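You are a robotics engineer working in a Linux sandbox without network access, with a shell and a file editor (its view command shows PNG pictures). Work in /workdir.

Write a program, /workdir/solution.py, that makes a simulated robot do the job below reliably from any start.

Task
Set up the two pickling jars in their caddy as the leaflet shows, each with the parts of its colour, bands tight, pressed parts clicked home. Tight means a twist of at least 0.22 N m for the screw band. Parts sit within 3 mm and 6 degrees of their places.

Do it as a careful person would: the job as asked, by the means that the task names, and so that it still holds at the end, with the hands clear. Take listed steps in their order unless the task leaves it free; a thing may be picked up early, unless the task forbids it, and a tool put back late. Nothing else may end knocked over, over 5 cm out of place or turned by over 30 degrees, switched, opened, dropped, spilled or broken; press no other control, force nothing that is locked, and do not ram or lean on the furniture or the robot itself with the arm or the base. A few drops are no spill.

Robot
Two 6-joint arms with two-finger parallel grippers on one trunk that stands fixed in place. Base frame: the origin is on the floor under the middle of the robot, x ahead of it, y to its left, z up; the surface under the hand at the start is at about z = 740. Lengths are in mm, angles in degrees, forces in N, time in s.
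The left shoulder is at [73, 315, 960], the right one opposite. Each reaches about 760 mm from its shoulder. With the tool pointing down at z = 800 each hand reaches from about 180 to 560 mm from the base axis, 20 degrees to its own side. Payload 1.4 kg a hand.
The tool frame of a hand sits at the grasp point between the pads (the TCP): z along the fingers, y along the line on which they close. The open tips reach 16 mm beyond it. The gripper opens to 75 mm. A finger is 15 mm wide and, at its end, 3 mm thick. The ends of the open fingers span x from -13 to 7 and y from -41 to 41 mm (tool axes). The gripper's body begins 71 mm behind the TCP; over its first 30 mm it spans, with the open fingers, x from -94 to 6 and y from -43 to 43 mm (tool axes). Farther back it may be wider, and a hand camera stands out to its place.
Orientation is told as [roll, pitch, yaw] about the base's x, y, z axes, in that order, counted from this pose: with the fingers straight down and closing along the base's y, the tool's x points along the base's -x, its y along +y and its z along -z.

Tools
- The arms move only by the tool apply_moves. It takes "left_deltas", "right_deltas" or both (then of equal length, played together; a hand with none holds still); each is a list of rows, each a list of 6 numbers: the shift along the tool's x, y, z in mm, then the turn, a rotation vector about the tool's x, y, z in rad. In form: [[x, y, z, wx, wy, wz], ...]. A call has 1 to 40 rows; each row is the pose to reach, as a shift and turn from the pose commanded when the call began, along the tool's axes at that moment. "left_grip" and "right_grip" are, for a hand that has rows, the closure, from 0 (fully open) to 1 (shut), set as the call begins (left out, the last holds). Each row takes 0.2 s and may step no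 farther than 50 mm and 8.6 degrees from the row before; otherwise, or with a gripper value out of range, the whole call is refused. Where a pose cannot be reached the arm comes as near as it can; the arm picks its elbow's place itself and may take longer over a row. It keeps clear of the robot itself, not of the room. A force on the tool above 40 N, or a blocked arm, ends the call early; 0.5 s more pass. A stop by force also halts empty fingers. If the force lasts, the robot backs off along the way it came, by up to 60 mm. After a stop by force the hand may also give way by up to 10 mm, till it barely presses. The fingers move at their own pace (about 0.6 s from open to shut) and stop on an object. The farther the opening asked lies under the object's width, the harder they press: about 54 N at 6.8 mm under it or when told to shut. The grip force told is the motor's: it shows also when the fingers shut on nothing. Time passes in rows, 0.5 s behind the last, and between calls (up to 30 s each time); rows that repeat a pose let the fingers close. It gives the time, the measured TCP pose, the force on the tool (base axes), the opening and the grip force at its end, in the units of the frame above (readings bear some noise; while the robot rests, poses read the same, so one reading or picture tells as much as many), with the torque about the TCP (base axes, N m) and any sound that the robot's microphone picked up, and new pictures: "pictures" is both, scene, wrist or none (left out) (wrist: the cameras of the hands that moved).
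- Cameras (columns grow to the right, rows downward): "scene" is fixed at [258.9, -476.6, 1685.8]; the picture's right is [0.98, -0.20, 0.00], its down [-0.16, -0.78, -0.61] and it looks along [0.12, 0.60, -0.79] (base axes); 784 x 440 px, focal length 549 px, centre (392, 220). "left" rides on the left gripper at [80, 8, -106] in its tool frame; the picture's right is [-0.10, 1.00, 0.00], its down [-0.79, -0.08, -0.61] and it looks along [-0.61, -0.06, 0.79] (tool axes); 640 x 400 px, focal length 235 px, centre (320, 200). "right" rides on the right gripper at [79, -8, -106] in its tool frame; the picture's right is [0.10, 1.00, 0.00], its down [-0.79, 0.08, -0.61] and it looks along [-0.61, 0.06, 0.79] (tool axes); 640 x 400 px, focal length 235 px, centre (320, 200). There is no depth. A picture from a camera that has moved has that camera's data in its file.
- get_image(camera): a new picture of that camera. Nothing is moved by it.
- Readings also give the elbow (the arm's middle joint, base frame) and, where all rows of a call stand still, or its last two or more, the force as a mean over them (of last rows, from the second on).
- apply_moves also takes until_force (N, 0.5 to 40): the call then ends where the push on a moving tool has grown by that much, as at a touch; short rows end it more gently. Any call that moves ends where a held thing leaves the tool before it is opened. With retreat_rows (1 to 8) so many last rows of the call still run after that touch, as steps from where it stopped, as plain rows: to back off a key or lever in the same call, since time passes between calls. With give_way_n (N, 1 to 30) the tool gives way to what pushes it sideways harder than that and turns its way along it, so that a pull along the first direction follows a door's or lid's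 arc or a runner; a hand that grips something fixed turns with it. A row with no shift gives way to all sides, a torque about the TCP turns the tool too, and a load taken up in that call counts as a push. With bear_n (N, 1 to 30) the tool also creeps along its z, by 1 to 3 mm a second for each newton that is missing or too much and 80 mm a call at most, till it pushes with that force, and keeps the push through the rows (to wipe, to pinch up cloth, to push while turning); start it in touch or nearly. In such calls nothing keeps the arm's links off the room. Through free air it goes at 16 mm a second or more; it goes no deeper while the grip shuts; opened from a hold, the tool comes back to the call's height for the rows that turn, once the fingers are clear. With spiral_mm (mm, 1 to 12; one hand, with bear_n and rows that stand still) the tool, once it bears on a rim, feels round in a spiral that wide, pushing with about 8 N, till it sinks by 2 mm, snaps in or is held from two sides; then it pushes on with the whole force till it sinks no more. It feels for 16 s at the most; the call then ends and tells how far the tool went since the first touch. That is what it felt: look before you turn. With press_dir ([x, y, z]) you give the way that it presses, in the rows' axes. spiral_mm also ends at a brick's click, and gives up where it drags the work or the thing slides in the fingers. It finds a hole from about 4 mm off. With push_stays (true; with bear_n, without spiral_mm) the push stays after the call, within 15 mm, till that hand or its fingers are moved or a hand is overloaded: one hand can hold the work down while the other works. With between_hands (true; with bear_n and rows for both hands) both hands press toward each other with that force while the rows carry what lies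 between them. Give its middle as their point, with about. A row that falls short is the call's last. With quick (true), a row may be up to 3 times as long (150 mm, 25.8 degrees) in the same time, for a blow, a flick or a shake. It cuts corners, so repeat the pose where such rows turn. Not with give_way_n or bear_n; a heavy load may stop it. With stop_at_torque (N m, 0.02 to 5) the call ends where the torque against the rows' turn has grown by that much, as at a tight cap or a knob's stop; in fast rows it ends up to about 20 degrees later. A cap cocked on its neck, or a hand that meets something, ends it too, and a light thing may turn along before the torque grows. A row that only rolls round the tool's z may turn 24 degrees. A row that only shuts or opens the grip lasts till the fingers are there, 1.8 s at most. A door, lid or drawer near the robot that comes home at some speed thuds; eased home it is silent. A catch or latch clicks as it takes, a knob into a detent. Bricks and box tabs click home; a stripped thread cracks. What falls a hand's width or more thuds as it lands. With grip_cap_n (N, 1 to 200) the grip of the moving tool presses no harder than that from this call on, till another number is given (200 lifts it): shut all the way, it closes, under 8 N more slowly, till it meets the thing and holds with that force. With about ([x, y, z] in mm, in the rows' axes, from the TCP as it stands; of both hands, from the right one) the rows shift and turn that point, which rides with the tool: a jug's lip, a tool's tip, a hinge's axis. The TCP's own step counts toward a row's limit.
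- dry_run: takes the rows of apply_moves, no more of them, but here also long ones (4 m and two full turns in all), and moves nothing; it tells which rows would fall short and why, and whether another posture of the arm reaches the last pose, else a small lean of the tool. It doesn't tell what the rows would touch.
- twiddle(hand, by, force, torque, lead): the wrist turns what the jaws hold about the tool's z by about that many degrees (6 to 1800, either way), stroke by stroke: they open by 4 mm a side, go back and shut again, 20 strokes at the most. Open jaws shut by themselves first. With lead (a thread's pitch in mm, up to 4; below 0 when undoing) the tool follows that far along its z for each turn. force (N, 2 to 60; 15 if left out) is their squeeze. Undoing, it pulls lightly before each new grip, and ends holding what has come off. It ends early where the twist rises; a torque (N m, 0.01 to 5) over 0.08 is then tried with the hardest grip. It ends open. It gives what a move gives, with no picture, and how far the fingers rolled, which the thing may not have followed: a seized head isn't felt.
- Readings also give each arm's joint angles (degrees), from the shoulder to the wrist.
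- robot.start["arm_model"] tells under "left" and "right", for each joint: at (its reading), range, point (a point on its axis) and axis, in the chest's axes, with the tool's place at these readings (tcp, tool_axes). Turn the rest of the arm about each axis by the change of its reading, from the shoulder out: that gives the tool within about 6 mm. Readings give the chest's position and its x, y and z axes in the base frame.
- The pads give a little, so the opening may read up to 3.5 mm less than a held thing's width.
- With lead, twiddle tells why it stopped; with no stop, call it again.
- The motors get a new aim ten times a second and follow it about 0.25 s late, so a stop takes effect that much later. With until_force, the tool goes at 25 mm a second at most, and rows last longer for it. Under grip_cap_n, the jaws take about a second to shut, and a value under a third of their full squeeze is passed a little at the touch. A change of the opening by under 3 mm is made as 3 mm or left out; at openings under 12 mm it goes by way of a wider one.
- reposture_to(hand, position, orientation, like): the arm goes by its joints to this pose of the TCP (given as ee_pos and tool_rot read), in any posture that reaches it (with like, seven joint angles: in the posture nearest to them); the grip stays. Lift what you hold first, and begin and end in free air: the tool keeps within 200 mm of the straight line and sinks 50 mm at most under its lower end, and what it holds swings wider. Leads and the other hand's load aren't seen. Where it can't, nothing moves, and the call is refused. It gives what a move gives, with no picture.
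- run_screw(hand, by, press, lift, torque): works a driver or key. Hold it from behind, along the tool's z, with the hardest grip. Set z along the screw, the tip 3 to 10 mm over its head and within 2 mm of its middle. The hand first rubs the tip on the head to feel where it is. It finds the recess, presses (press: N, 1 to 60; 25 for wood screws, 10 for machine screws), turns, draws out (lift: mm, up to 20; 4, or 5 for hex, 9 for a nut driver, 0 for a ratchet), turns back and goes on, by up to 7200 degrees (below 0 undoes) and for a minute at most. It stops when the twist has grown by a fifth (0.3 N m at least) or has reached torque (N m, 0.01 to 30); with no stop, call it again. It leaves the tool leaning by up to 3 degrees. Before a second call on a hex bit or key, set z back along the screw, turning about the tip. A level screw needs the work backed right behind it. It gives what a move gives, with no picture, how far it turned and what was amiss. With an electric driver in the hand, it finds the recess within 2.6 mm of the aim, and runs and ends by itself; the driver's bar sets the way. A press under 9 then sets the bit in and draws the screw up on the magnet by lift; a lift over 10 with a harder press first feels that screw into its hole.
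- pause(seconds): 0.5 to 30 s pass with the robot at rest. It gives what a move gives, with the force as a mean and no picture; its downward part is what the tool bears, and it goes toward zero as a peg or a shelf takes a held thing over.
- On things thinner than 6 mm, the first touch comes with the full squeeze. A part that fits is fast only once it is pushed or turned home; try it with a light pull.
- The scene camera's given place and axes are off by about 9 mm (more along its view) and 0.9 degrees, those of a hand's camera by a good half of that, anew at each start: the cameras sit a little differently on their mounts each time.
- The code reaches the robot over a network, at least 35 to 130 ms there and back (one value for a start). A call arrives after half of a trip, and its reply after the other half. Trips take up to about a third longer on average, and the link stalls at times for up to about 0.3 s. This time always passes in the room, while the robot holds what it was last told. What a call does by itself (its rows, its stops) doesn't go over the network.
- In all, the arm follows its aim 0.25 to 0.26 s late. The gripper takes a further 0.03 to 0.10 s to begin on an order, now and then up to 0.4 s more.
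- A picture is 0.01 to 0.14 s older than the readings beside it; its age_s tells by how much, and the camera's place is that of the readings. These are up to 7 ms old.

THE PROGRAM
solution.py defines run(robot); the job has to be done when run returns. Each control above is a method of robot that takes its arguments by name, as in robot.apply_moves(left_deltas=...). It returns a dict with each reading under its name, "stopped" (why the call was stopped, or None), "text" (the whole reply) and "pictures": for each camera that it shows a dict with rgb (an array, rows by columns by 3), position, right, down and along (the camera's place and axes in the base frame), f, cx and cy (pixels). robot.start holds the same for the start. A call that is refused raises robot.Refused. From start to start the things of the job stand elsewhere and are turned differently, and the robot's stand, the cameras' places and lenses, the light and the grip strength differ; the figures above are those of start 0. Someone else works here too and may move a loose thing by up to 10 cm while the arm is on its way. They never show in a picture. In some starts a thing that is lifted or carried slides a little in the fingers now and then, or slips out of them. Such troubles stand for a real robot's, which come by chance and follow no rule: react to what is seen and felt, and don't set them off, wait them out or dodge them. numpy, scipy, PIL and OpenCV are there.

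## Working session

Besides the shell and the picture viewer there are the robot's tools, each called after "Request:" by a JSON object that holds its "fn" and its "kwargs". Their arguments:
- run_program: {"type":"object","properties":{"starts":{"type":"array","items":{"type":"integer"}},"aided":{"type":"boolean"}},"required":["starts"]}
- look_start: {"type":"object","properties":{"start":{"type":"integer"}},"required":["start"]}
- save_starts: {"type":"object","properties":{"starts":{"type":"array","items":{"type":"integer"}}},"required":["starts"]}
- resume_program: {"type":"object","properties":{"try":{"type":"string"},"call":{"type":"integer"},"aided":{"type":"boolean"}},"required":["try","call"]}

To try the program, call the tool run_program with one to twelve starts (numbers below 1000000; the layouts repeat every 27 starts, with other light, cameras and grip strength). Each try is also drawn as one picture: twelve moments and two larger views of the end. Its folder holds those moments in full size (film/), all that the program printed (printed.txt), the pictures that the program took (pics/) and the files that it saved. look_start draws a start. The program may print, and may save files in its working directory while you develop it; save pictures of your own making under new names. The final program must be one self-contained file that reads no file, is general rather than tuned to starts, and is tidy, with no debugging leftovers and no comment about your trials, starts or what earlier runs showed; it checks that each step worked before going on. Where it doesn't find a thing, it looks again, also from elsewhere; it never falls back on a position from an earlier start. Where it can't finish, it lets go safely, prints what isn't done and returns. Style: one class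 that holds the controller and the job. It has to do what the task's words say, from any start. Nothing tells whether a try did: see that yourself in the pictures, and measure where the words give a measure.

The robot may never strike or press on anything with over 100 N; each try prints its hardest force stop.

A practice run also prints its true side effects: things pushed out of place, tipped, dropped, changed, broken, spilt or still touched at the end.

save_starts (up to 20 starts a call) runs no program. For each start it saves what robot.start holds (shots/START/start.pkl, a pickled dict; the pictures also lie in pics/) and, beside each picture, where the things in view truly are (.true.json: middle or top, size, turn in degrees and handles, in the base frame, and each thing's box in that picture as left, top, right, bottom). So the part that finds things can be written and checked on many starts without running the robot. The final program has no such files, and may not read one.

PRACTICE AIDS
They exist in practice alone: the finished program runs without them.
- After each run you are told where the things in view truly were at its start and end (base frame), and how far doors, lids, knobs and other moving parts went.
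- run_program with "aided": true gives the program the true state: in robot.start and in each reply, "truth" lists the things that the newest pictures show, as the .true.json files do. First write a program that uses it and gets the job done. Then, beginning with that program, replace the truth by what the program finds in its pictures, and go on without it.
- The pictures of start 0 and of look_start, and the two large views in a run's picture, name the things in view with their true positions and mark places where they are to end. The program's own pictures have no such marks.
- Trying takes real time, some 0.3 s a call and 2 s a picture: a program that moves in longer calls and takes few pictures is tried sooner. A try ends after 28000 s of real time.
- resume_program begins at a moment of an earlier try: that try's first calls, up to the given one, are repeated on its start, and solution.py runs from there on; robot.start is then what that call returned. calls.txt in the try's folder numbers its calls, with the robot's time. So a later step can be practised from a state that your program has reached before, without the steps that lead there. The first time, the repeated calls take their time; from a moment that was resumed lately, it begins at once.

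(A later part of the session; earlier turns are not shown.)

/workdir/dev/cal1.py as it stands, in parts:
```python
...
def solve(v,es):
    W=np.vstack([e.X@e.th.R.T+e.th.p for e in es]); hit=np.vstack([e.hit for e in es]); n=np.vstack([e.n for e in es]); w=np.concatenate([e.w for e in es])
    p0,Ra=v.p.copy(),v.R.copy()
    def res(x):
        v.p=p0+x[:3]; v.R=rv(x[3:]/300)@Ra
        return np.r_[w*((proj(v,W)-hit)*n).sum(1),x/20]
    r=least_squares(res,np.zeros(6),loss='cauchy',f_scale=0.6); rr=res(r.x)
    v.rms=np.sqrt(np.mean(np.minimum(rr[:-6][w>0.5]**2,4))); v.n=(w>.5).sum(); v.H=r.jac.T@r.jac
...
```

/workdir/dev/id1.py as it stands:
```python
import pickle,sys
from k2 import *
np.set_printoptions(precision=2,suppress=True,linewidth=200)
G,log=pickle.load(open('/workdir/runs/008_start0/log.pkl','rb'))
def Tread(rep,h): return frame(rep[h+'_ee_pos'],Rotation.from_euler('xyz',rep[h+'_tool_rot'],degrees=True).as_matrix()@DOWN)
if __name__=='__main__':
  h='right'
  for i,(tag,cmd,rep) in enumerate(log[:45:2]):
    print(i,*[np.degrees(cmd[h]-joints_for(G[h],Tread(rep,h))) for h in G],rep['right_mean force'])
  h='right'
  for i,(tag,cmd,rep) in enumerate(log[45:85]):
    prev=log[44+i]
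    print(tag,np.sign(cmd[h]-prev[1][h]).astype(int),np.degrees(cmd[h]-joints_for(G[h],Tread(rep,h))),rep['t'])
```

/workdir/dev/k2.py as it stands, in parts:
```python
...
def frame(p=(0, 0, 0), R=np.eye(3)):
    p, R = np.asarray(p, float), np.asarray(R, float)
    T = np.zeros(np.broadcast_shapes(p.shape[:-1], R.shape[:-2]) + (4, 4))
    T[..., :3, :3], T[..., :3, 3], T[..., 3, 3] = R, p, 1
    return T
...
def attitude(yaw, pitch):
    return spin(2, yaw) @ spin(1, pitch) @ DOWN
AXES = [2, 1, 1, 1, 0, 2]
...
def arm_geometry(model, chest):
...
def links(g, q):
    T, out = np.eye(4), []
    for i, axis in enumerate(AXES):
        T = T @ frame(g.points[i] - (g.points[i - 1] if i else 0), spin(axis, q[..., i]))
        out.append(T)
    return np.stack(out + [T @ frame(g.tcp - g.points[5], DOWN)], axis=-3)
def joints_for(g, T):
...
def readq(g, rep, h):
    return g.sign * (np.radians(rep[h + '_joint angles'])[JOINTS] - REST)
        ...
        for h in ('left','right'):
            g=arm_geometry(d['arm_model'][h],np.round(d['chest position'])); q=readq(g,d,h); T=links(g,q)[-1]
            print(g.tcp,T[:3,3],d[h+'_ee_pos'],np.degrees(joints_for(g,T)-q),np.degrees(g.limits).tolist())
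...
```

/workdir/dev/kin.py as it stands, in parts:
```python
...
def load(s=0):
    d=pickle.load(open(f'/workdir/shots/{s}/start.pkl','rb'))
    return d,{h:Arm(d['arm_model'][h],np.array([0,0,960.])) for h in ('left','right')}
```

```bash
cd /workdir/dev; cat > id2.py <<'E'
from id1 import *
h='right'; g=G[h]
D=np.array([np.degrees(readq(g,rep,h)-joints_for(g,Tread(rep,h))) for _,_,rep in log]); print('q-ik',D.mean(0),D.std(0))
D=np.array([links(g,readq(g,rep,h))[-1,:3,3]-rep[h+'_ee_pos'] for _,_,rep in log]); print('fk-p',D.mean(0),D.std(0))
print(log[5][2]['text'])
for i,(tag,cmd,rep) in enumerate(log[:27]):
    print(i,np.degrees(cmd[h]-readq(g,rep,h)),np.degrees(readq(g,rep,h)-readq(g,log[max(i-1,0)][2],h)),links(g,cmd[h])[-1,:3,3]-rep[h+'_ee_pos'])
for i,(tag,cmd,rep) in enumerate(log):
    if tag.startswith('press') and i%2==0:
        T=links(g,cmd[h])[-1]; print(tag,T[2,3].round(1),np.array(rep[h+'_ee_pos']),rep[h+'_tool_rot'][1],np.degrees(cmd[h]-readq(g,rep,h)),rep[h+'_mean force'],rep[h+'_moment'])
E
python id2.py
```

```text
q-ik [-0.   -0.    0.01 -0.01  0.   -0.  ] [0.04 0.04 0.05 0.06 0.05 0.05]
fk-p [-0.04  0.   -0.03] [0.24 0.22 0.27]
t: 9.6
left_ee_pos: [391.4, 385.0, 942.6]
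left_tool_rot: [-0.1, -17.7, 1.8]
left_ft_force: [0.6, 0.7, 0.5]
left_mean force: [-0.45, -0.28, 0.05]
left_moment: [-0.03, 0.01, -0.01]
left_gripper_width: 0.0
left_grasp_force: 41.7
left_joint angles: [-14.7, 9.2, 0.0, 102.7, 50.9, 86.0, -12.3]
left_elbow: [120.1, 315.9, 1220.9]
right_ee_pos: [395.2, -371.5, 943.1]
right_tool_rot: [1.1, -18.3, 1.7]
right_ft_force: [-0.2, -0.5, 0.0]
right_mean force: [0.26, -0.15, 0.26]
right_moment: [-0.06, 0.0, -0.05]
right_gripper_width: 0.0
right_grasp_force: 41.2
right_joint angles: [-13.0, 9.0, 0.0, 102.8, 50.7, 84.4, -14.0]
right_elbow: [120.0, -314.0, 1220.9]
left joints allow a turn about the tool's z of: [110.0, -130.0]
right joints allow a turn about the tool's z of: [140.0, -100.0]
chest position: [0.1, 0.0, 960.0]
chest axes: [[1.0, 0.0, 0.0], [0.0, 1.0, 0.0], [0.0, 0.0, 1.0]]
0 [ 0.05  0.11  0.28 -0.65  0.3   0.04] [0. 0. 0. 0. 0. 0.] [ 2.   0.8 -1.4]
1 [ 0.15  0.31  0.28 -0.15  0.3   0.14] [ 0.1  0.   0.2 -0.3  0.2  0.1] [-0.17  1.53 -3.48]
2 [0.15 0.31 0.28 0.05 0.1  0.04] [0.2 0.2 0.2 0.  0.4 0.3] [-1.36  1.16 -3.63]
3 [ 0.15  0.51 -0.02  0.25 -0.    0.24] [0.2 0.  0.5 0.  0.3 0. ] [-0.78  0.88 -3.15]
4 [0.15 0.31 0.18 0.05 0.2  0.14] [0.2 0.4 0.  0.4 0.  0.3] [-0.63  1.29 -2.65]
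5 [0.15 0.51 0.28 0.25 0.1  0.04] [0.2 0.  0.1 0.  0.3 0.3] [-2.3   1.59 -4.23]
6 [0.05 0.41 0.28 0.35 0.3  0.34] [ 0.3  0.3  0.2  0.1  0.  -0.1] [-2.49  1.29 -3.78]
7 [0.05 0.41 0.38 0.35 0.2  0.44] [0.2 0.2 0.1 0.2 0.3 0.1] [-3.01  1.28 -3.9 ]
8 [-0.05  0.41  0.38  0.35  0.4   0.34] [0.3 0.2 0.2 0.2 0.  0.3] [-3.66  1.16 -4.3 ]
9 [-0.15  0.21  0.28  0.05  0.2   0.14] [-0.1  0.  -0.1  0.1  0.   0. ] [-1.51  0.08 -2.1 ]
10 [-0.15  0.01  0.08 -0.15 -0.    0.04] [-0.2  0.   0.   0.   0.  -0.1] [ 0.41 -1.11 -0.08]
11 [-0.25 -0.19 -0.12 -0.35 -0.2  -0.16] [-0.1  0.   0.   0.   0.   0. ] [ 1.8  -2.11  1.87]
12 [-0.25 -0.39 -0.22 -0.45 -0.1  -0.26] [-0.2  0.  -0.1 -0.1 -0.3 -0.1] [ 2.77 -2.21  3.55]
13 [-0.35 -0.59 -0.12 -0.45 -0.2  -0.06] [-0.1  0.  -0.3 -0.2 -0.1 -0.4] [ 2.02 -3.42  4.15]
14 [-0.35 -0.79 -0.22 -0.45 -0.   -0.06] [-0.2  0.  -0.1 -0.2 -0.4 -0.2] [ 2.54 -2.84  5.67]
15 [-0.25 -0.69 -0.32 -0.15 -0.3  -0.06] [-0.3 -0.3 -0.1 -0.5  0.1 -0.2] [ 1.93 -2.97  5.72]
16 [-0.25 -0.79 -0.22 -0.25 -0.2  -0.26] [-0.2 -0.1 -0.3 -0.1 -0.3  0. ] [ 1.5 -2.5  5.5]
17 [-0.25 -0.49 -0.22 -0.35 -0.1  -0.16] [-0.2 -0.5 -0.2 -0.1 -0.3 -0.3] [ 1.94 -2.34  4.1 ]
18 [-0.15 -0.59 -0.42 -0.35 -0.3  -0.16] [-0.3 -0.1  0.  -0.2  0.  -0.2] [ 2.66 -2.98  5.83]
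19 [-0.25 -0.59 -0.52 -0.15 -0.2  -0.16] [-0.1 -0.2 -0.1 -0.4 -0.3 -0.2] [ 2.95 -2.73  6.28]
20 [-0.35 -0.49 -0.62  0.05 -0.    0.04] [-0.1 -0.3 -0.1 -0.4 -0.4 -0.4] [ 2.11 -2.99  6.35]
21 [-0.05 -0.69 -0.32 -0.15 -0.3  -0.26] [-0.5  0.  -0.5  0.   0.1  0.1] [ 1.84 -1.45  5.86]
22 [-0.25 -0.69 -0.32 -0.25 -0.1  -0.06] [ 0.  -0.2 -0.2 -0.1 -0.4 -0.4] [ 2.35 -2.21  6.28]
23 [-0.15 -0.69 -0.42 -0.05 -0.1  -0.26] [-0.3 -0.2 -0.1 -0.4 -0.2  0. ] [ 1.63 -1.58  6.53]
24 [-0.15 -0.79 -0.42 -0.25 -0.2  -0.26] [-0.2 -0.1 -0.2  0.  -0.1 -0.2] [ 1.88 -1.96  6.8 ]
25 [-0.15 -0.49 -0.52 -0.05 -0.1  -0.16] [-0.2 -0.5 -0.1 -0.4 -0.3 -0.3] [ 1.9  -2.04  5.8 ]
26 [-0.15 -0.69 -0.62 -0.15 -0.   -0.26] [-0.2  0.  -0.1 -0.1 -0.3 -0.1] [ 2.9  -1.62  7.52]
press0 770.0 [ 404.1 -449.9  774.3] -0.7 [-0.14  0.38  0.58 -0.36 -0.3  -0.36] [0.27, 0.07, 0.56] [-0.02, 0.0, 0.01]
press0 765.0 [ 403.5 -449.7  769.8] -0.7 [-0.14  0.6   0.39 -0.39 -0.3  -0.36] [0.04, 0.2, 0.45] [-0.03, -0.01, 0.0]
press0 760.0 [ 403.4 -449.3  764.5] -0.7 [-0.14  0.53  0.28 -0.21 -0.3  -0.26] [-0.25, 0.01, 0.47] [0.04, 0.02, 0.0]
press0 755.0 [ 403.2 -449.4  758.7] -0.6 [-0.14  0.47  0.24 -0.22 -0.3  -0.26] [-0.33, 0.18, 0.58] [-0.01, 0.03, -0.01]
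press0 750.0 [ 403.3 -449.7  755.4] -0.6 [-0.14  0.63  0.39 -0.52 -0.3  -0.26] [0.56, -0.33, 2.6] [0.04, -0.01, 0.02]
press0 745.0 [ 403.7 -450.   755.1] -0.7 [-0.14  1.3   0.51 -1.21 -0.3  -0.26] [-0.52, 0.34, 5.42] [0.0, -0.02, -0.02]
press0 740.0 [ 403.7 -449.9  754.4] -0.7 [-0.14  1.88  0.61 -1.89 -0.3  -0.26] [-0.61, 0.12, 7.32] [0.01, -0.07, -0.02]
press0 735.0 [ 403.7 -449.8  754. ] -0.7 [-0.14  2.47  0.68 -2.55 -0.3  -0.26] [-0.92, 0.82, 9.36] [0.06, -0.05, 0.01]
press0 730.0 [ 403.5 -450.2  753.4] -0.6 [-0.04  3.07  0.84 -3.31 -0.3  -0.26] [-1.67, 1.06, 11.31] [0.01, -0.07, 0.06]
press0 725.0 [ 403.4 -450.5  753. ] -0.6 [-0.04  3.69  0.87 -4.06 -0.2  -0.26] [-1.38, 1.24, 13.48] [0.03, -0.01, 0.02]
press0 720.0 [ 403.7 -449.9  752.2] -0.1 [-0.14  3.91  1.59 -5.4  -0.2  -0.16] [-1.62, 1.23, 15.2] [0.05, -0.07, -0.03]
press0 715.0 [ 403.7 -450.   751.8] -0.1 [-0.14  4.55  1.58 -6.12 -0.2  -0.16] [-1.17, 0.91, 16.91] [0.05, -0.06, 0.01]
press0 710.0 [ 403.8 -450.3  751.2] -0.1 [-0.14  5.19  1.55 -6.74 -0.2  -0.16] [-2.16, 1.3, 20.29] [0.07, -0.09, 0.03]
press0 720.0 [ 403.8 -450.3  752.1] -0.1 [-0.14  3.91  1.69 -5.5  -0.2  -0.16] [-0.46, 0.51, 15.79] [0.05, -0.06, -0.02]
press0 730.0 [ 404.  -450.1  753.4] -0.1 [-0.14  2.57  1.64 -4.11 -0.2  -0.16] [0.67, 0.37, 12.28] [0.03, -0.07, 0.02]
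press0 740.0 [ 404.1 -450.2  754.3] -0.1 [-0.14  1.28  1.51 -2.79 -0.2  -0.16] [1.39, -0.19, 8.13] [0.06, 0.0, 0.06]
press-30 772.5 [ 483.8 -451.1  776.7] -30.4 [-0.1   0.17  0.73 -0.4   0.1  -0.39] [0.14, 0.05, 0.92] [-0.03, 0.02, 0.0]
press-30 767.5 [ 482.9 -450.6  771.5] -30.4 [-0.1   0.3   0.41 -0.3   0.1  -0.39] [-0.05, 0.15, 0.74] [-0.03, 0.04, 0.02]
press-30 762.5 [ 483.  -451.2  766.5] -30.4 [-0.1   0.34  0.57 -0.39  0.1  -0.39] [-0.05, 0.27, 1.13] [-0.01, 0.02, 0.0]
press-30 757.5 [ 483.  -451.2  766. ] -30.4 [-0.1   0.99  0.6  -1.18  0.1  -0.39] [-1.13, 0.37, 4.16] [0.02, 0.08, -0.02]
press-30 752.5 [ 483.4 -450.7  765.4] -30.4 [-0.1   1.65  0.71 -1.96  0.1  -0.39] [-2.55, 0.49, 7.38] [-0.01, 0.1, -0.02]
press-30 747.5 [ 483.1 -450.9  764.6] -30.4 [-0.1   2.32  0.81 -2.62  0.   -0.39] [-4.36, 0.98, 10.03] [-0.05, 0.09, 0.01]
press-30 742.5 [ 483.1 -450.6  764.4] -30.4 [-0.1   3.01  0.88 -3.38  0.   -0.39] [-5.46, 1.21, 13.02] [0.0, 0.15, 0.04]
press-30 737.5 [ 483.3 -450.6  763.6] -30.5 [-0.    3.71  0.82 -4.12 -0.2   0.01] [-6.61, 1.63, 15.66] [0.03, 0.22, 0.03]
press-30 732.5 [ 483.5 -449.7  763.2] -30.5 [-0.1   4.41  0.85 -4.86 -0.2   0.21] [-8.43, 1.68, 18.91] [0.05, 0.22, 0.02]
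press-30 727.5 [ 483.3 -449.9  762.6] -30.5 [-0.    5.13  0.86 -5.58 -0.3   0.21] [-9.25, 2.17, 20.97] [0.05, 0.2, 0.01]
press-30 722.5 [ 483.5 -450.   761.9] -30.6 [-0.    5.86  0.84 -6.3  -0.4   0.31] [-11.41, 2.09, 24.79] [0.06, 0.23, 0.08]
press-30 717.5 [ 483.7 -450.2  761.1] -30.3 [ 0.1   6.4   1.2  -7.5  -0.5   0.51] [-12.74, 2.82, 27.2] [0.05, 0.24, 0.05]
press-30 712.5 [ 483.7 -450.5  760.3] -30.4 [ 0.2   7.15  1.24 -8.19 -0.8   0.51] [-14.27, 2.64, 30.8] [0.07, 0.33, 0.01]
press-30 722.5 [ 483.5 -450.6  761.6] -30.5 [ 0.4   5.66  1.34 -6.8  -1.2   0.61] [-10.83, 1.89, 24.82] [0.08, 0.27, 0.01]
press-30 732.5 [ 483.6 -450.4  762.7] -30.5 [ 0.4   4.11  1.35 -5.36 -1.2   0.61] [-8.26, 1.26, 20.39] [0.11, 0.18, 0.01]
press-30 742.5 [ 483.7 -450.2  764. ] -30.5 [ 0.3   2.71  1.38 -3.88 -1.1   0.61] [-5.36, 0.24, 14.83] [0.08, 0.14, 0.01]
press-42 772.5 [ 524.3 -451.8  778.1] -42.6 [-0.07  0.38  0.7  -0.34  0.18 -0.11] [-0.29, 0.02, 0.71] [-0.01, 0.01, -0.01]
press-42 767.5 [ 523.6 -451.5  772. ] -42.4 [-0.07  0.27  0.69 -0.42  0.18 -0.11] [0.06, -0.3, 0.61] [-0.03, 0.03, -0.01]
press-42 762.5 [ 523.7 -452.1  769.6] -42.5 [ 0.03  0.68  0.65 -0.79  0.18 -0.21] [-1.71, 0.55, 3.67] [-0.02, 0.09, 0.0]
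press-42 757.5 [ 523.7 -452.1  769.2] -42.5 [ 0.03  1.39  0.69 -1.45  0.08 -0.21] [-3.68, 0.25, 6.48] [0.03, 0.08, 0.01]
press-42 752.5 [ 523.7 -451.9  768.6] -42.6 [ 0.03  2.12  0.72 -2.2  -0.12 -0.21] [-5.59, 0.71, 9.11] [0.03, 0.13, -0.02]
press-42 747.5 [ 524.  -451.8  767.7] -42.7 [ 0.23  2.76  0.71 -2.83 -0.52 -0.11] [-7.37, 1.15, 12.67] [0.0, 0.14, 0.0]
press-42 742.5 [ 523.7 -452.2  766.9] -42.8 [ 0.33  3.51  0.59 -3.56 -0.82 -0.11] [-10.2, 1.42, 15.47] [0.04, 0.16, 0.01]
press-42 737.5 [ 523.5 -452.6  766.2] -42.9 [ 0.53  4.26  0.55 -4.17 -1.12  0.09] [-12.53, 1.86, 19.15] [0.04, 0.19, 0.01]
press-42 732.5 [ 523.7 -452.3  765.9] -42.9 [ 0.53  4.93  0.48 -4.87 -1.12  0.19] [-14.52, 2.1, 22.39] [0.1, 0.23, -0.04]
press-42 727.5 [ 523.5 -452.4  765.1] -43.0 [ 0.63  5.7   0.49 -5.46 -1.42  0.29] [-16.94, 2.28, 25.69] [0.06, 0.23, 0.03]
press-42 722.5 [ 523.6 -452.9  764.3] -43.2 [ 0.93  6.39  0.48 -6.23 -2.12  0.49] [-18.45, 2.55, 27.41] [0.08, 0.31, 0.05]
press-42 725.0 [ 523.5 -452.7  764.5] -43.2 [ 1.03  5.95  0.54 -5.85 -2.32  0.69] [-17.8, 2.24, 27.2] [0.05, 0.27, 0.03]
press-42 735.0 [ 523.8 -452.8  765.9] -43.2 [ 1.03  4.39  0.72 -4.47 -2.32  0.69] [-12.84, 1.22, 21.71] [0.04, 0.23, -0.01]
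press-42 745.0 [ 523.8 -452.8  767.2] -43.2 [ 0.93  2.88  0.81 -3.05 -2.22  0.69] [-9.38, 0.4, 16.55] [0.06, 0.21, 0.04]
```

```bash
cd /workdir/dev
cat > id3.py <<'E'
from id1 import *
def jac(g,q):
    L=links(g,q); ax=np.array([L[i,:3,a] for i,a in enumerate(AXES)]); return np.c_[np.cross(ax,L[-1,:3,3]-L[:6,:3,3])/1000,ax]
def grav(g,q):
    L=links(g,q); P=L[:,:3,3]; X=jac(g,q)[:,3:]
    cm=[(P[1]+P[2])/2,(P[2]+P[3])/2,(P[3]+P[4])/2,P[5],(L[-1]@[-44,0,-100,1])[:3]]; ms=[1.4,1.0,.45,.4,.7]
    return np.array([sum(m*np.cross(c-P[j],[0,0,-9.81e-3])@X[j] for k,(m,c) in enumerate(zip(ms,cm)) if k+1>=j) for j in range(6)])
if __name__=='__main__':
  h='right'; g=G[h]; A=[];B=[]
  for tag,cmd,rep in log:
    if tag.startswith('press') and rep[h+'_mean force'][2]>4:
        q=readq(g,rep,h); A.append(-jac(g,q)@np.r_[rep[h+'_mean force'],rep[h+'_moment']]); B.append(cmd[h]-q)
  A=np.array(A);B=np.array(B)
  for j in range(6):
    c=np.polyfit(B[:,j],A[:,j],1); print(j,c,np.std(np.polyval(c,B[:,j])-A[:,j]),np.ptp(A[:,j]))
  for h in G:
    g=G[h]; R=[]
    for i,(tag,cmd,rep) in enumerate(log):
        if tag in('big','mid'):
            q=readq(g,rep,h); d=cmd[h]-log[i-1][1][h]; R.append((np.sign(d),grav(g,q),np.degrees(cmd[h]-q),abs(d)>.03))
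    d,t,l,ok=map(np.array,zip(*R))
    for j in range(6):
        k=ok[:,j]; X=np.c_[d[k,j],np.ones(k.sum())]; c=np.linalg.lstsq(X,l[k,j],rcond=None)[0]
        X2=np.c_[X,t[k,j]-t[k,j].mean(),d[k,j]*(abs(t[k,j])-abs(t[k,j]).mean())]; c2=np.linalg.lstsq(X2,l[k,j],rcond=1e-6)[0]
        print(h,j,c,np.std(X@c-l[k,j]).round(2),c2,np.std(X2@c2-l[k,j]).round(2),t[k,j].mean().round(2),t[k,j].std().round(2))
E
python id3.py
```

```text
0 [80.81  0.26] 0.27745452836108825 2.249279545319695
1 [76.97  0.44] 0.5835362390567477 8.615347500948111
2 [82.8  -0.05] 0.2503543912181053 1.9624481466806405
3 [8.77 0.13] 0.21100556655327254 1.4278557173392554
4 [7.89 0.01] 0.08698247373331396 0.528104819740805
5 [6.24 0.06] 0.038978492263907746 0.2725812189490043
left 0 [ 0.2  -0.01] 0.13 [ 0.2  -0.01  0.    0.  ] 0.13 0.0 0.0
left 1 [ 0.6 -0.1] 0.24 [ 0.6  -0.13 -0.01  0.09] 0.21 7.14 1.43
left 2 [ 0.41 -0.06] 0.24 [ 0.41 -0.06  0.05  0.33] 0.23 5.38 0.28
left 3 [ 0.31 -0.09] 0.21 [ 0.3  -0.08 -0.07  0.19] 0.21 0.51 0.31
left 4 [ 0.38 -0.02] 0.14 [ 0.37 -0.02 -0.87 -0.44] 0.13 0.04 0.06
left 5 [ 0.32 -0.03] 0.16 [   0.31   -0.03  737.1  -896.07] 0.16 0.0 0.0
right 0 [ 0.17 -0.02] 0.13 [ 0.17 -0.02  0.    0.  ] 0.13 0.0 0.0
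right 1 [ 0.62 -0.1 ] 0.16 [ 0.62 -0.11  0.    0.05] 0.15 7.09 1.37
right 2 [ 0.42 -0.23] 0.21 [ 0.42 -0.23  0.02  0.05] 0.21 5.35 0.28
right 3 [0.29 0.18] 0.23 [ 0.28  0.22 -0.07  0.43] 0.19 0.5 0.32
right 4 [ 0.34 -0.02] 0.16 [ 0.33 -0.02 -0.93  0.94] 0.14 -0.01 0.06
right 5 [0.36 0.02] 0.19 [ 0.36  0.02 -0.   -0.  ] 0.19 0.0 0.0
```

```bash
cd /workdir; cat > solution.py <<'E'
import sys,pickle; sys.path.insert(0,'/workdir/dev')
from k2 import *
np.set_printoptions(precision=2,suppress=True,linewidth=200)
F=np.radians([.19,.6,.41,.3,.36,.34])
def jac(g,q):
    L=links(g,q); ax=np.array([L[i,:3,a] for i,a in enumerate(AXES)]); return np.c_[np.cross(ax,L[-1,:3,3]-L[:6,:3,3]),ax]
def run(robot):
    S=robot.start; H=('left','right'); log=[]
    G={h:arm_geometry(S['arm_model'][h],np.round(S['chest position'])) for h in H}
    cmd={h:readq(G[h],S,h) for h in H}
    def read(rep,h):
        g=G[h]; q=readq(g,rep,h); J=jac(g,q)[:,:3]*np.radians(.045); e=np.array(rep[h+'_ee_pos'])-links(g,q)[-1,:3,3]
        return q+np.radians(.045)*J@np.linalg.solve(J.T@J+.01*np.eye(3),e)
    def send(Q,tag,tgt,**kw):
        rows={}
        for h in Q:
            D=np.linalg.inv(links(G[h],cmd[h])[-1])@links(G[h],Q[h])[:,-1]
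            rows[h+'_deltas']=np.c_[D[:,:3,3],Rotation.from_matrix(D[:,:3,:3]).as_rotvec()].tolist(); cmd[h]=Q[h][-1]
        rep=robot.apply_moves(**rows,**kw); q={h:read(rep,h) for h in H}; log.append((tag,dict(cmd),q,tgt))
        return q
    def line(Q):
        n=int(max(1,max(np.ceil(max(np.degrees(abs(Q[h]-cmd[h]).max())/3,np.degrees(abs(Q[h]-cmd[h]).sum())/8)) for h in Q)))
        return {h:cmd[h]+(Q[h]-cmd[h])*(np.arange(1,n+1)/n)[:,None] for h in Q}
    def ik(h,p,yaw,pitch):
        s=1 if h=='left' else -1
        return joints_for(G[h],frame(np.array(p)*[1,s,1],attitude(np.radians(yaw*s),np.radians(pitch))))
    rng=np.random.default_rng(1)
    q=send(line({h:ik(h,[400,380,950],0,-20) for h in H}),'init',None)
    for i in range(32):
        pitch=rng.uniform(-40,0); p=[rng.uniform(350,420)-pitch*2,rng.uniform(350,450),rng.uniform(900,940)]; yaw=rng.uniform(-10,25)
        T={h:ik(h,p,yaw,pitch) for h in H}; mode=i%4
        if mode in(0,1):
            dr={h:np.sign(T[h]-q[h]) for h in H}
            q=send(line({h:T[h]+F*dr[h] for h in H}),f'm{mode}_0',T)
            for k in range(1,5):
                new={}
                for h in H:
                    e=T[h]-q[h]; s=np.where(abs(e)>np.radians(.06),np.sign(e),0)
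                    if mode==0: new[h]=np.where(s==0,cmd[h],cmd[h]+e+F*(s-dr[h])*.8); dr[h]=np.where(s==0,dr[h],s)
                    else: new[h]=cmd[h]+e*1.0
                q=send({h:new[h][None] for h in H},f'm{mode}_{k}',T)
        else:
            A=np.array([1.7,-1.5,1.3,-1.1,.9,-.7,.5,0]) if mode==2 else np.repeat([1.5,-1.25,1.,-.75,.5,0],2)
            L=line(T); q=send({h:np.vstack([L[h],T[h]+A[:,None]*F]) for h in H},f'm{mode}_0',T)
            for k in range(1,5):
                q=send({h:cmd[h]+(T[h]-q[h])*.7+A[:,None]*F for h in H},f'm{mode}_{k}',T)
    pickle.dump((G,log),open('log.pkl','wb'))
E
cat > dev/id4.py <<'E'
import pickle,sys,glob
from k2 import *
np.set_printoptions(precision=2,suppress=True,linewidth=200)
for f in sorted(glob.glob(f'/workdir/runs/{sys.argv[1]}*/log.pkl')):
    G,log=pickle.load(open(f,'rb')); print(f)
    for tag in sorted({l[0] for l in log}-{'init'}):
        E=np.array([np.r_[links(G[h],q[h])[-1,:3,3]-links(G[h],T[h])[-1,:3,3],np.degrees(q[h]-T[h])] for t,c,q,T in log if t==tag for h in G])
        print(tag,np.sqrt((E**2).mean(0)))
E
```

```text
(no output)
```

Request:
{"fn": "run_program", "kwargs": {"starts": [0,1]}}

```text
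start 0: the program ran to its end; ended at 321 s after 161 calls; force stops 0; side effects: none; picture: runs/009_start0/film.png
truly, at the start (base frame, mm): jar caddy middle [471.0, 171.0, 757.0], turned -91.0 degrees; cabbage jar middle [686.0, 474.0, 791.0], turned -69.0 degrees; pickle weight middle [525.0, 356.0, 754.0], turned -32.0 degrees; purple jar lid middle [357.0, 602.0, 749.0], turned 151.0 degrees; float bell middle [546.0, 430.0, 755.0], turned -39.0 degrees; carrot jar middle [558.0, -9.0, 791.0], turned 159.0 degrees; pickle weight middle [303.0, -118.0, 754.0], turned 119.0 degrees; orange jar lid middle [443.0, -283.0, 749.0], turned -164.0 degrees; float bell middle [315.0, 64.0, 755.0], turned -138.0 degrees; wooden tamper middle [274.0, 202.0, 803.0], turned -104.0 degrees; screw band middle [314.0, 306.0, 747.0], turned -11.0 degrees; purple grommet middle [594.0, 525.0, 748.0], turned 140.0 degrees; purple airlock middle [579.0, 216.0, 756.0], turned -100.0 degrees; purple dust cap middle [304.0, 416.0, 747.0], turned -21.0 degrees; screw band middle [443.0, -15.0, 747.0], turned 176.0 degrees; orange grommet middle [345.0, 233.0, 748.0], turned 28.0 degrees
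truly, at the end (base frame, mm): jar caddy middle [471.0, 171.0, 757.0], turned -91.0 degrees; cabbage jar middle [686.0, 474.0, 791.0], turned -69.0 degrees; pickle weight middle [525.0, 356.0, 754.0], turned -32.0 degrees; purple jar lid middle [357.0, 602.0, 749.0], turned 151.0 degrees; float bell middle [546.0, 430.0, 755.0], turned -39.0 degrees; carrot jar middle [558.0, -9.0, 791.0], turned 159.0 degrees; pickle weight middle [303.0, -118.0, 754.0], turned 119.0 degrees; orange jar lid middle [443.0, -283.0, 749.0], turned -164.0 degrees; float bell middle [315.0, 64.0, 755.0], turned -138.0 degrees; wooden tamper middle [274.0, 202.0, 803.0], turned -104.0 degrees; screw band middle [314.0, 306.0, 747.0], turned -11.0 degrees; purple grommet middle [594.0, 525.0, 748.0], turned 140.0 degrees; purple airlock middle [579.0, 216.0, 756.0], turned -100.0 degrees; purple dust cap middle [304.0, 416.0, 747.0], turned -21.0 degrees; screw band middle [443.0, -15.0, 747.0], turned 176.0 degrees; orange grommet middle [345.0, 233.0, 748.0], turned 28.0 degrees

start 1: the program ran to its end; ended at 317 s after 161 calls; force stops 0; side effects: none; picture: runs/009_start1/film.png
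truly, at the start (base frame, mm): jar caddy middle [489.0, -55.0, 757.0], turned -91.0 degrees; cabbage jar middle [516.0, 129.0, 791.0], turned -62.0 degrees; pickle weight middle [460.0, 234.0, 754.0], turned -146.0 degrees; purple jar lid middle [489.0, 443.0, 749.0], turned 54.0 degrees; float bell middle [475.0, 293.0, 755.0], turned 176.0 degrees; carrot jar middle [610.0, 31.0, 791.0], turned -142.0 degrees; pickle weight middle [577.0, -259.0, 754.0], turned 134.0 degrees; orange jar lid middle [338.0, -234.0, 749.0], turned -21.0 degrees; float bell middle [459.0, -345.0, 755.0], turned -65.0 degrees; wooden tamper middle [332.0, -117.0, 803.0], turned -62.0 degrees; screw band middle [302.0, 265.0, 747.0], turned 84.0 degrees; purple grommet middle [358.0, 141.0, 748.0], turned 173.0 degrees; purple airlock middle [676.0, 209.0, 756.0], turned -32.0 degrees; purple dust cap middle [462.0, 352.0, 747.0], turned -103.0 degrees; screw band middle [345.0, -34.0, 747.0], turned 78.0 degrees; orange grommet middle [638.0, -360.0, 748.0], turned 116.0 degrees
truly, at the end (base frame, mm): jar caddy middle [489.0, -55.0, 757.0], turned -91.0 degrees; cabbage jar middle [516.0, 129.0, 791.0], turned -62.0 degrees; pickle weight middle [460.0, 234.0, 754.0], turned -146.0 degrees; purple jar lid middle [489.0, 443.0, 749.0], turned 54.0 degrees; float bell middle [475.0, 293.0, 755.0], turned 176.0 degrees; carrot jar middle [610.0, 31.0, 791.0], turned -142.0 degrees; pickle weight middle [577.0, -259.0, 754.0], turned 134.0 degrees; orange jar lid middle [338.0, -234.0, 749.0], turned -21.0 degrees; float bell middle [459.0, -345.0, 755.0], turned -65.0 degrees; wooden tamper middle [332.0, -117.0, 803.0], turned -62.0 degrees; screw band middle [302.0, 265.0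, 747.0], turned 84.0 degrees; purple grommet middle [358.0, 141.0, 748.0], turned 173.0 degrees; purple dust cap middle [462.0, 352.0, 747.0], turned -103.0 degrees; screw band middle [345.0, -34.0, 747.0], turned 78.0 degrees; orange grommet middle [638.0, -360.0, 748.0], turned 116.0 degrees; orange airlock middle [452.0, -463.0, 756.0], turned 125.0 degrees
```

```bash
cd /workdir/dev; python id4.py 009
```

```text
/workdir/runs/009_start0/log.pkl
m0_0 [0.97 0.68 1.09 0.1  0.23 0.24 0.27 0.14 0.19]
m0_1 [0.74 0.56 0.85 0.13 0.16 0.26 0.24 0.25 0.15]
m0_2 [1.03 0.66 1.   0.13 0.12 0.22 0.21 0.24 0.19]
m0_3 [1.26 0.69 1.18 0.09 0.09 0.28 0.23 0.16 0.16]
m0_4 [1.64 0.79 1.18 0.13 0.12 0.25 0.3  0.2  0.19]
m1_0 [0.87 0.84 1.38 0.11 0.16 0.26 0.26 0.19 0.11]
m1_1 [0.89 0.67 1.4  0.12 0.2  0.34 0.24 0.17 0.15]
m1_2 [0.84 0.61 0.99 0.09 0.21 0.39 0.3  0.12 0.14]
m1_3 [0.79 0.51 1.21 0.07 0.19 0.31 0.27 0.14 0.13]
m1_4 [0.73 0.47 1.55 0.07 0.19 0.27 0.24 0.14 0.12]
m2_0 [1.04 0.77 1.5  0.1  0.22 0.21 0.24 0.11 0.11]
m2_1 [1.   0.58 1.19 0.1  0.11 0.19 0.21 0.13 0.11]
m2_2 [0.82 0.57 1.09 0.1  0.11 0.16 0.14 0.13 0.09]
m2_3 [0.91 0.54 0.9  0.08 0.12 0.19 0.22 0.12 0.08]
m2_4 [0.58 0.54 1.01 0.08 0.12 0.15 0.2  0.14 0.12]
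m3_0 [1.27 0.56 1.82 0.07 0.17 0.19 0.18 0.13 0.13]
m3_1 [0.62 0.63 1.17 0.1  0.17 0.16 0.18 0.16 0.14]
m3_2 [0.8  0.51 1.09 0.09 0.1  0.24 0.16 0.09 0.09]
m3_3 [1.12 0.5  0.68 0.07 0.13 0.23 0.22 0.1  0.11]
m3_4 [1.03 0.66 1.23 0.09 0.15 0.25 0.19 0.11 0.1 ]
/workdir/runs/009_start1/log.pkl
m0_0 [1.44 0.68 1.16 0.12 0.17 0.35 0.25 0.18 0.17]
m0_1 [1.01 0.64 0.66 0.07 0.24 0.35 0.27 0.14 0.22]
m0_2 [0.77 0.74 0.87 0.11 0.17 0.18 0.25 0.24 0.22]
m0_3 [0.68 0.62 0.79 0.14 0.17 0.18 0.23 0.24 0.17]
m0_4 [1.02 0.6  1.04 0.11 0.14 0.18 0.26 0.2  0.17]
m1_0 [1.   0.44 1.25 0.11 0.22 0.24 0.23 0.19 0.15]
m1_1 [0.77 0.58 1.05 0.08 0.19 0.22 0.18 0.21 0.15]
m1_2 [0.67 0.66 0.87 0.15 0.22 0.23 0.3  0.21 0.15]
m1_3 [0.66 0.53 0.57 0.1  0.2  0.24 0.22 0.14 0.12]
m1_4 [0.67 0.39 0.97 0.06 0.18 0.23 0.21 0.1  0.07]
m2_0 [1.24 0.68 1.27 0.1  0.14 0.17 0.19 0.08 0.1 ]
m2_1 [0.76 0.67 1.27 0.1  0.16 0.2  0.16 0.09 0.13]
m2_2 [1.05 0.51 0.92 0.1  0.14 0.17 0.19 0.12 0.1 ]
m2_3 [1.22 0.53 0.98 0.06 0.13 0.17 0.22 0.12 0.1 ]
m2_4 [1.18 0.65 0.94 0.07 0.1  0.21 0.2  0.13 0.11]
m3_0 [1.23 0.55 1.22 0.09 0.12 0.2  0.2  0.11 0.12]
m3_1 [0.57 0.48 1.19 0.08 0.16 0.2  0.2  0.13 0.14]
m3_2 [0.76 0.55 0.98 0.09 0.13 0.19 0.2  0.16 0.14]
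m3_3 [0.93 0.58 0.83 0.1  0.16 0.19 0.16 0.14 0.12]
m3_4 [0.48 0.4  0.77 0.06 0.11 0.13 0.12 0.1  0.17]
```

```bash
cd /workdir
cat > solution.py <<'E'
import sys,pickle; sys.path.insert(0,'/workdir/dev')
from k2 import *
def run(robot):
    S=robot.start; H=('left','right'); log=[('start',None,S)]
    G={h:arm_geometry(S['arm_model'][h],np.round(S['chest position'])) for h in H}
    cmd={h:readq(G[h],S,h) for h in H}
    def go(h,p,yaw,pitch,tag='',**kw):
        s=1 if h=='left' else -1
        Q=joints_for(G[h],frame(np.array(p)*[1,s,1],attitude(np.radians(yaw*s),np.radians(pitch))))
        d=np.degrees(abs(Q-cmd[h])); n=int(max(1,np.ceil(d.max()/4),np.ceil(d.sum()/8)))
        qs=cmd[h]+(Q-cmd[h])*(np.arange(1,n+1)/n)[:,None]
        D=np.linalg.inv(links(G[h],cmd[h])[-1])@links(G[h],qs)[:,-1]; cmd[h]=Q
        rep=robot.apply_moves(**{h+'_deltas':np.c_[D[:,:3,3],Rotation.from_matrix(D[:,:3,:3]).as_rotvec()].tolist()},**kw); log.append((tag,h,rep))
        if rep['stopped'] or 'reach' in rep['text']: print(tag,rep['stopped'],rep['text'][-300:])
    for h in H: go(h,[240,480,990],45,0)
    for h in H:
        for p,yaw,pitch in (([300,500,960],35,0),([470,500,990],10,-18),([440,310,990],-5,-15),([280,300,960],-25,3),([300,110,960],-5,0),([450,120,990],-35,-20)):
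            go(h,p,yaw,pitch,'view',pictures='wrist')
        if abs(S['left_ee_pos'][0]-207.6)<.05:
            go(h,[330,400,880],0,20)
            for g in (0,.25,.5,.75,1,0): go(h,[330,400,880],0,20,**{h+'_grip':g}); go(h,[330,400,880],0,20,'finger',pictures='wrist')
        go(h,[240,480,990],45,0)
    pickle.dump((G,log),open('log.pkl','wb'))
E
```

```text
(no output)
```

Request:
{"fn": "run_program", "kwargs": {"starts": [0,28,29,30,31,32]}}

```text
start 0: the program ran to its end; ended at 71 s after 42 calls; force stops 0; side effects: none; picture: runs/010_start0/film.png
truly, at the start (base frame, mm): jar caddy middle [471.0, 171.0, 757.0], turned -91.0 degrees; cabbage jar middle [686.0, 474.0, 791.0], turned -69.0 degrees; pickle weight middle [525.0, 356.0, 754.0], turned -32.0 degrees; purple jar lid middle [357.0, 602.0, 749.0], turned 151.0 degrees; float bell middle [546.0, 430.0, 755.0], turned -39.0 degrees; carrot jar middle [558.0, -9.0, 791.0], turned 159.0 degrees; pickle weight middle [303.0, -118.0, 754.0], turned 119.0 degrees; orange jar lid middle [443.0, -283.0, 749.0], turned -164.0 degrees; float bell middle [315.0, 64.0, 755.0], turned -138.0 degrees; wooden tamper middle [274.0, 202.0, 803.0], turned -104.0 degrees; screw band middle [314.0, 306.0, 747.0], turned -11.0 degrees; purple grommet middle [594.0, 525.0, 748.0], turned 140.0 degrees; purple airlock middle [579.0, 216.0, 756.0], turned -100.0 degrees; purple dust cap middle [304.0, 416.0, 747.0], turned -21.0 degrees; screw band middle [443.0, -15.0, 747.0], turned 176.0 degrees; orange grommet middle [345.0, 233.0, 748.0], turned 28.0 degrees
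truly, at the end (base frame, mm): jar caddy middle [471.0, 171.0, 757.0], turned -91.0 degrees; cabbage jar middle [686.0, 474.0, 791.0], turned -69.0 degrees; pickle weight middle [525.0, 356.0, 754.0], turned -32.0 degrees; purple jar lid middle [357.0, 602.0, 749.0], turned 151.0 degrees; float bell middle [546.0, 430.0, 755.0], turned -39.0 degrees; carrot jar middle [558.0, -9.0, 791.0], turned 159.0 degrees; pickle weight middle [303.0, -118.0, 754.0], turned 119.0 degrees; orange jar lid middle [443.0, -283.0, 749.0], turned -164.0 degrees; float bell middle [315.0, 64.0, 755.0], turned -138.0 degrees; wooden tamper middle [274.0, 202.0, 803.0], turned -104.0 degrees; screw band middle [314.0, 306.0, 747.0], turned -11.0 degrees; purple grommet middle [594.0, 525.0, 748.0], turned 140.0 degrees; purple airlock middle [579.0, 216.0, 756.0], turned -100.0 degrees; purple dust cap middle [304.0, 416.0, 747.0], turned -21.0 degrees; screw band middle [443.0, -15.0, 747.0], turned 176.0 degrees; orange grommet middle [345.0, 233.0, 748.0], turned 28.0 degrees

start 28: the program ran to its end; ended at 47 s after 16 calls; force stops 0; side effects: none; picture: runs/010_start28/film.png
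truly, at the start (base frame, mm): jar caddy middle [489.0, -55.0, 757.0], turned -91.0 degrees; cabbage jar middle [516.0, 129.0, 791.0], turned -62.0 degrees; pickle weight middle [460.0, 234.0, 754.0], turned -146.0 degrees; purple jar lid middle [489.0, 443.0, 749.0], turned 54.0 degrees; float bell middle [475.0, 293.0, 755.0], turned 176.0 degrees; carrot jar middle [610.0, 31.0, 791.0], turned -142.0 degrees; pickle weight middle [577.0, -259.0, 754.0], turned 134.0 degrees; orange jar lid middle [338.0, -234.0, 749.0], turned -21.0 degrees; float bell middle [459.0, -345.0, 755.0], turned -65.0 degrees; wooden tamper middle [332.0, -117.0, 803.0], turned -62.0 degrees; screw band middle [302.0, 265.0, 747.0], turned 84.0 degrees; purple grommet middle [358.0, 141.0, 748.0], turned 173.0 degrees; purple airlock middle [676.0, 209.0, 756.0], turned -32.0 degrees; purple dust cap middle [462.0, 352.0, 747.0], turned -103.0 degrees; screw band middle [345.0, -34.0, 747.0], turned 78.0 degrees; orange grommet middle [638.0, -360.0, 748.0], turned 116.0 degrees
truly, at the end (base frame, mm): jar caddy middle [489.0, -55.0, 757.0], turned -91.0 degrees; cabbage jar middle [516.0, 129.0, 791.0], turned -62.0 degrees; pickle weight middle [460.0, 234.0, 754.0], turned -146.0 degrees; purple jar lid middle [489.0, 443.0, 749.0], turned 54.0 degrees; float bell middle [475.0, 293.0, 755.0], turned 176.0 degrees; carrot jar middle [610.0, 31.0, 791.0], turned -142.0 degrees; pickle weight middle [577.0, -259.0, 754.0], turned 134.0 degrees; orange jar lid middle [338.0, -234.0, 749.0], turned -21.0 degrees; float bell middle [459.0, -345.0, 755.0], turned -65.0 degrees; wooden tamper middle [332.0, -117.0, 803.0], turned -62.0 degrees; screw band middle [302.0, 265.0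, 747.0], turned 84.0 degrees; purple grommet middle [358.0, 141.0, 748.0], turned 173.0 degrees; purple airlock middle [676.0, 209.0, 756.0], turned -32.0 degrees; purple dust cap middle [462.0, 352.0, 747.0], turned -103.0 degrees; screw band middle [345.0, -34.0, 747.0], turned 78.0 degrees; orange grommet middle [638.0, -360.0, 748.0], turned 116.0 degrees

start 29: the program ran to its end; ended at 47 s after 16 calls; force stops 0; side effects: none; picture: runs/010_start29/film.png
truly, at the start (base frame, mm): jar caddy middle [463.0, 207.0, 757.0], turned -99.0 degrees; cabbage jar middle [421.0, 447.0, 791.0], turned -80.0 degrees; pickle weight middle [362.0, 2.0, 754.0], turned -130.0 degrees; purple jar lid middle [412.0, 571.0, 749.0], turned -94.0 degrees; float bell middle [351.0, 300.0, 755.0], turned -178.0 degrees; carrot jar middle [415.0, -209.0, 791.0], turned -11.0 degrees; pickle weight middle [484.0, -35.0, 754.0], turned 10.0 degrees; orange jar lid middle [283.0, -63.0, 749.0], turned 29.0 degrees; float bell middle [319.0, -166.0, 755.0], turned -76.0 degrees; wooden tamper middle [277.0, 221.0, 803.0], turned -127.0 degrees; screw band middle [291.0, 461.0, 747.0], turned -133.0 degrees; purple grommet middle [292.0, 587.0, 748.0], turned -18.0 degrees; purple airlock middle [516.0, 410.0, 756.0], turned 39.0 degrees; purple dust cap middle [645.0, 543.0, 747.0], turned -110.0 degrees; screw band middle [371.0, -98.0, 747.0], turned 5.0 degrees; orange grommet middle [545.0, -22.0, 748.0], turned 89.0 degrees
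truly, at the end (base frame, mm): jar caddy middle [463.0, 207.0, 757.0], turned -99.0 degrees; cabbage jar middle [421.0, 447.0, 791.0], turned -80.0 degrees; pickle weight middle [362.0, 2.0, 754.0], turned -130.0 degrees; purple jar lid middle [412.0, 571.0, 749.0], turned -94.0 degrees; float bell middle [351.0, 300.0, 755.0], turned -178.0 degrees; carrot jar middle [415.0, -209.0, 791.0], turned -11.0 degrees; pickle weight middle [484.0, -35.0, 754.0], turned 10.0 degrees; orange jar lid middle [283.0, -63.0, 749.0], turned 29.0 degrees; float bell middle [319.0, -166.0, 755.0], turned -76.0 degrees; wooden tamper middle [277.0, 221.0, 803.0], turned -127.0 degrees; screw band middle [291.0, 461.0, 747.0], turned -133.0 degrees; purple grommet middle [292.0, 587.0, 748.0], turned -18.0 degrees; purple airlock middle [516.0, 410.0, 756.0], turned 39.0 degrees; purple dust cap middle [645.0, 543.0, 747.0], turned -110.0 degrees; screw band middle [371.0, -98.0, 747.0], turned 5.0 degrees; orange grommet middle [545.0, -22.0, 748.0], turned 89.0 degrees

start 30: the program ran to its end; ended at 47 s after 16 calls; force stops 0; side effects: none; picture: runs/010_start30/film.png
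truly, at the start (base frame, mm): jar caddy middle [555.0, -200.0, 757.0], turned -90.0 degrees; cabbage jar middle [496.0, 116.0, 791.0], turned 149.0 degrees; pickle weight middle [557.0, 5.0, 754.0], turned 159.0 degrees; purple jar lid middle [488.0, 230.0, 749.0], turned -119.0 degrees; float bell middle [432.0, -79.0, 755.0], turned -91.0 degrees; carrot jar middle [620.0, -420.0, 791.0], turned -74.0 degrees; pickle weight middle [398.0, -507.0, 754.0], turned -116.0 degrees; orange jar lid middle [413.0, -356.0, 749.0], turned -177.0 degrees; float bell middle [643.0, -203.0, 755.0], turned -13.0 degrees; wooden tamper middle [389.0, -171.0, 803.0], turned -106.0 degrees; screw band middle [591.0, 196.0, 747.0], turned 9.0 degrees; purple grommet middle [696.0, -164.0, 748.0], turned 91.0 degrees; purple airlock middle [571.0, 300.0, 756.0], turned 170.0 degrees; purple dust cap middle [738.0, 175.0, 747.0], turned -50.0 degrees; screw band middle [504.0, -618.0, 747.0], turned 43.0 degrees; orange grommet middle [389.0, -270.0, 748.0], turned -15.0 degrees
truly, at the end (base frame, mm): jar caddy middle [555.0, -200.0, 757.0], turned -90.0 degrees; cabbage jar middle [496.0, 116.0, 791.0], turned 149.0 degrees; pickle weight middle [557.0, 5.0, 754.0], turned 159.0 degrees; purple jar lid middle [488.0, 230.0, 749.0], turned -119.0 degrees; float bell middle [432.0, -79.0, 755.0], turned -91.0 degrees; carrot jar middle [620.0, -420.0, 791.0], turned -74.0 degrees; pickle weight middle [398.0, -507.0, 754.0], turned -116.0 degrees; orange jar lid middle [413.0, -356.0, 749.0], turned -177.0 degrees; float bell middle [643.0, -203.0, 755.0], turned -13.0 degrees; wooden tamper middle [389.0, -171.0, 803.0], turned -106.0 degrees; screw band middle [591.0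, 196.0, 747.0], turned 9.0 degrees; purple grommet middle [696.0, -164.0, 748.0], turned 91.0 degrees; purple airlock middle [571.0, 300.0, 756.0], turned 170.0 degrees; purple dust cap middle [738.0, 175.0, 747.0], turned -50.0 degrees; screw band middle [504.0, -618.0, 747.0], turned 43.0 degrees; orange grommet middle [389.0, -270.0, 748.0], turned -15.0 degrees

start 31: the program ran to its end; ended at 50 s after 16 calls; force stops 0; side effects: none; picture: runs/010_start31/film.png
truly, at the start (base frame, mm): jar caddy middle [453.0, 7.0, 757.0], turned -83.0 degrees; cabbage jar middle [355.0, 259.0, 791.0], turned 149.0 degrees; pickle weight middle [321.0, -4.0, 754.0], turned 94.0 degrees; purple jar lid middle [553.0, 196.0, 749.0], turned -24.0 degrees; float bell middle [299.0, 186.0, 755.0], turned -77.0 degrees; carrot jar middle [376.0, -298.0, 791.0], turned -129.0 degrees; pickle weight middle [266.0, -205.0, 754.0], turned 3.0 degrees; orange jar lid middle [326.0, 116.0, 749.0], turned 11.0 degrees; float bell middle [577.0, -394.0, 755.0], turned -55.0 degrees; wooden tamper middle [312.0, -113.0, 803.0], turned -87.0 degrees; screw band middle [406.0, 391.0, 747.0], turned -64.0 degrees; purple grommet middle [351.0, 49.0, 748.0], turned -143.0 degrees; purple airlock middle [491.0, 396.0, 756.0], turned -114.0 degrees; purple dust cap middle [259.0, 262.0, 747.0], turned 136.0 degrees; screw band middle [271.0, -400.0, 747.0], turned -84.0 degrees; orange grommet middle [357.0, -174.0, 748.0], turned -166.0 degrees
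truly, at the end (base frame, mm): jar caddy middle [453.0, 7.0, 757.0], turned -83.0 degrees; pickle weight middle [321.0, -4.0, 754.0], turned 94.0 degrees; purple jar lid middle [553.0, 196.0, 749.0], turned -24.0 degrees; float bell middle [299.0, 186.0, 755.0], turned -77.0 degrees; carrot jar middle [376.0, -298.0, 791.0], turned -129.0 degrees; pickle weight middle [266.0, -205.0, 754.0], turned 3.0 degrees; orange jar lid middle [326.0, 116.0, 749.0], turned 11.0 degrees; float bell middle [577.0, -394.0, 755.0], turned -55.0 degrees; wooden tamper middle [312.0, -113.0, 803.0], turned -87.0 degrees; screw band middle [406.0, 391.0, 747.0], turned -64.0 degrees; purple grommet middle [351.0, 49.0, 748.0], turned -143.0 degrees; purple airlock middle [491.0, 396.0, 756.0], turned -114.0 degrees; screw band middle [271.0, -400.0, 747.0], turned -84.0 degrees; orange grommet middle [357.0, -174.0, 748.0], turned -166.0 degrees; orange airlock middle [477.0, -215.0, 756.0], turned 85.0 degrees; orange dust cap middle [353.0, -441.0, 747.0], turned 138.0 degrees

start 32: the program ran to its end; ended at 52 s after 16 calls; force stops 0; side effects: none; picture: runs/010_start32/film.png
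truly, at the start (base frame, mm): jar caddy middle [444.0, -77.0, 757.0], turned -95.0 degrees; cabbage jar middle [558.0, 114.0, 791.0], turned 3.0 degrees; pickle weight middle [296.0, 192.0, 754.0], turned 143.0 degrees; purple jar lid middle [414.0, 118.0, 749.0], turned 88.0 degrees; float bell middle [258.0, 339.0, 755.0], turned -44.0 degrees; carrot jar middle [311.0, -285.0, 791.0], turned -4.0 degrees; pickle weight middle [554.0, 30.0, 754.0], turned -107.0 degrees; orange jar lid middle [639.0, -397.0, 749.0], turned 123.0 degrees; float bell middle [388.0, -430.0, 755.0], turned -29.0 degrees; wooden tamper middle [290.0, -123.0, 803.0], turned -82.0 degrees; screw band middle [660.0, 235.0, 747.0], turned 97.0 degrees; purple grommet middle [256.0, 266.0, 748.0], turned -81.0 degrees; purple airlock middle [424.0, 231.0, 756.0], turned 75.0 degrees; purple dust cap middle [343.0, 285.0, 747.0], turned -61.0 degrees; screw band middle [443.0, -280.0, 747.0], turned -93.0 degrees; orange grommet middle [443.0, -347.0, 748.0], turned -46.0 degrees
truly, at the end (base frame, mm): jar caddy middle [444.0, -77.0, 757.0], turned -95.0 degrees; cabbage jar middle [558.0, 114.0, 791.0], turned 3.0 degrees; pickle weight middle [296.0, 192.0, 754.0], turned 143.0 degrees; purple jar lid middle [414.0, 118.0, 749.0], turned 88.0 degrees; carrot jar middle [311.0, -285.0, 791.0], turned -4.0 degrees; pickle weight middle [554.0, 30.0, 754.0], turned -107.0 degrees; orange jar lid middle [639.0, -397.0, 749.0], turned 123.0 degrees; float bell middle [388.0, -430.0, 755.0], turned -29.0 degrees; wooden tamper middle [290.0, -123.0, 803.0], turned -82.0 degrees; screw band middle [660.0, 235.0, 747.0], turned 97.0 degrees; purple grommet middle [256.0, 266.0, 748.0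], turned -81.0 degrees; screw band middle [443.0, -280.0, 747.0], turned -93.0 degrees; orange grommet middle [443.0, -347.0, 748.0], turned -46.0 degrees; orange airlock middle [579.0, -75.0, 756.0], turned 115.0 degrees; orange dust cap middle [305.0, -192.0, 747.0], turned -73.0 degrees; airlock rest middle [505.0, -350.0, 751.0], turned -90.0 degrees
```

```bash
cd /workdir/dev; python - <<'E'
import pickle,cv2,numpy as np
from vis import view
G,L=pickle.load(open('/workdir/runs/010_start30/log.pkl','rb'))
W=[r['pictures'][h]['rgb'][::-1,::-1] for t,h,r in L if t=='view']
cv2.imwrite('/workdir/v/a.png',np.vstack([np.hstack(W[i:i+3]) for i in range(0,len(W),3)])[...,::-1])
E
```

```text
(no output)
```

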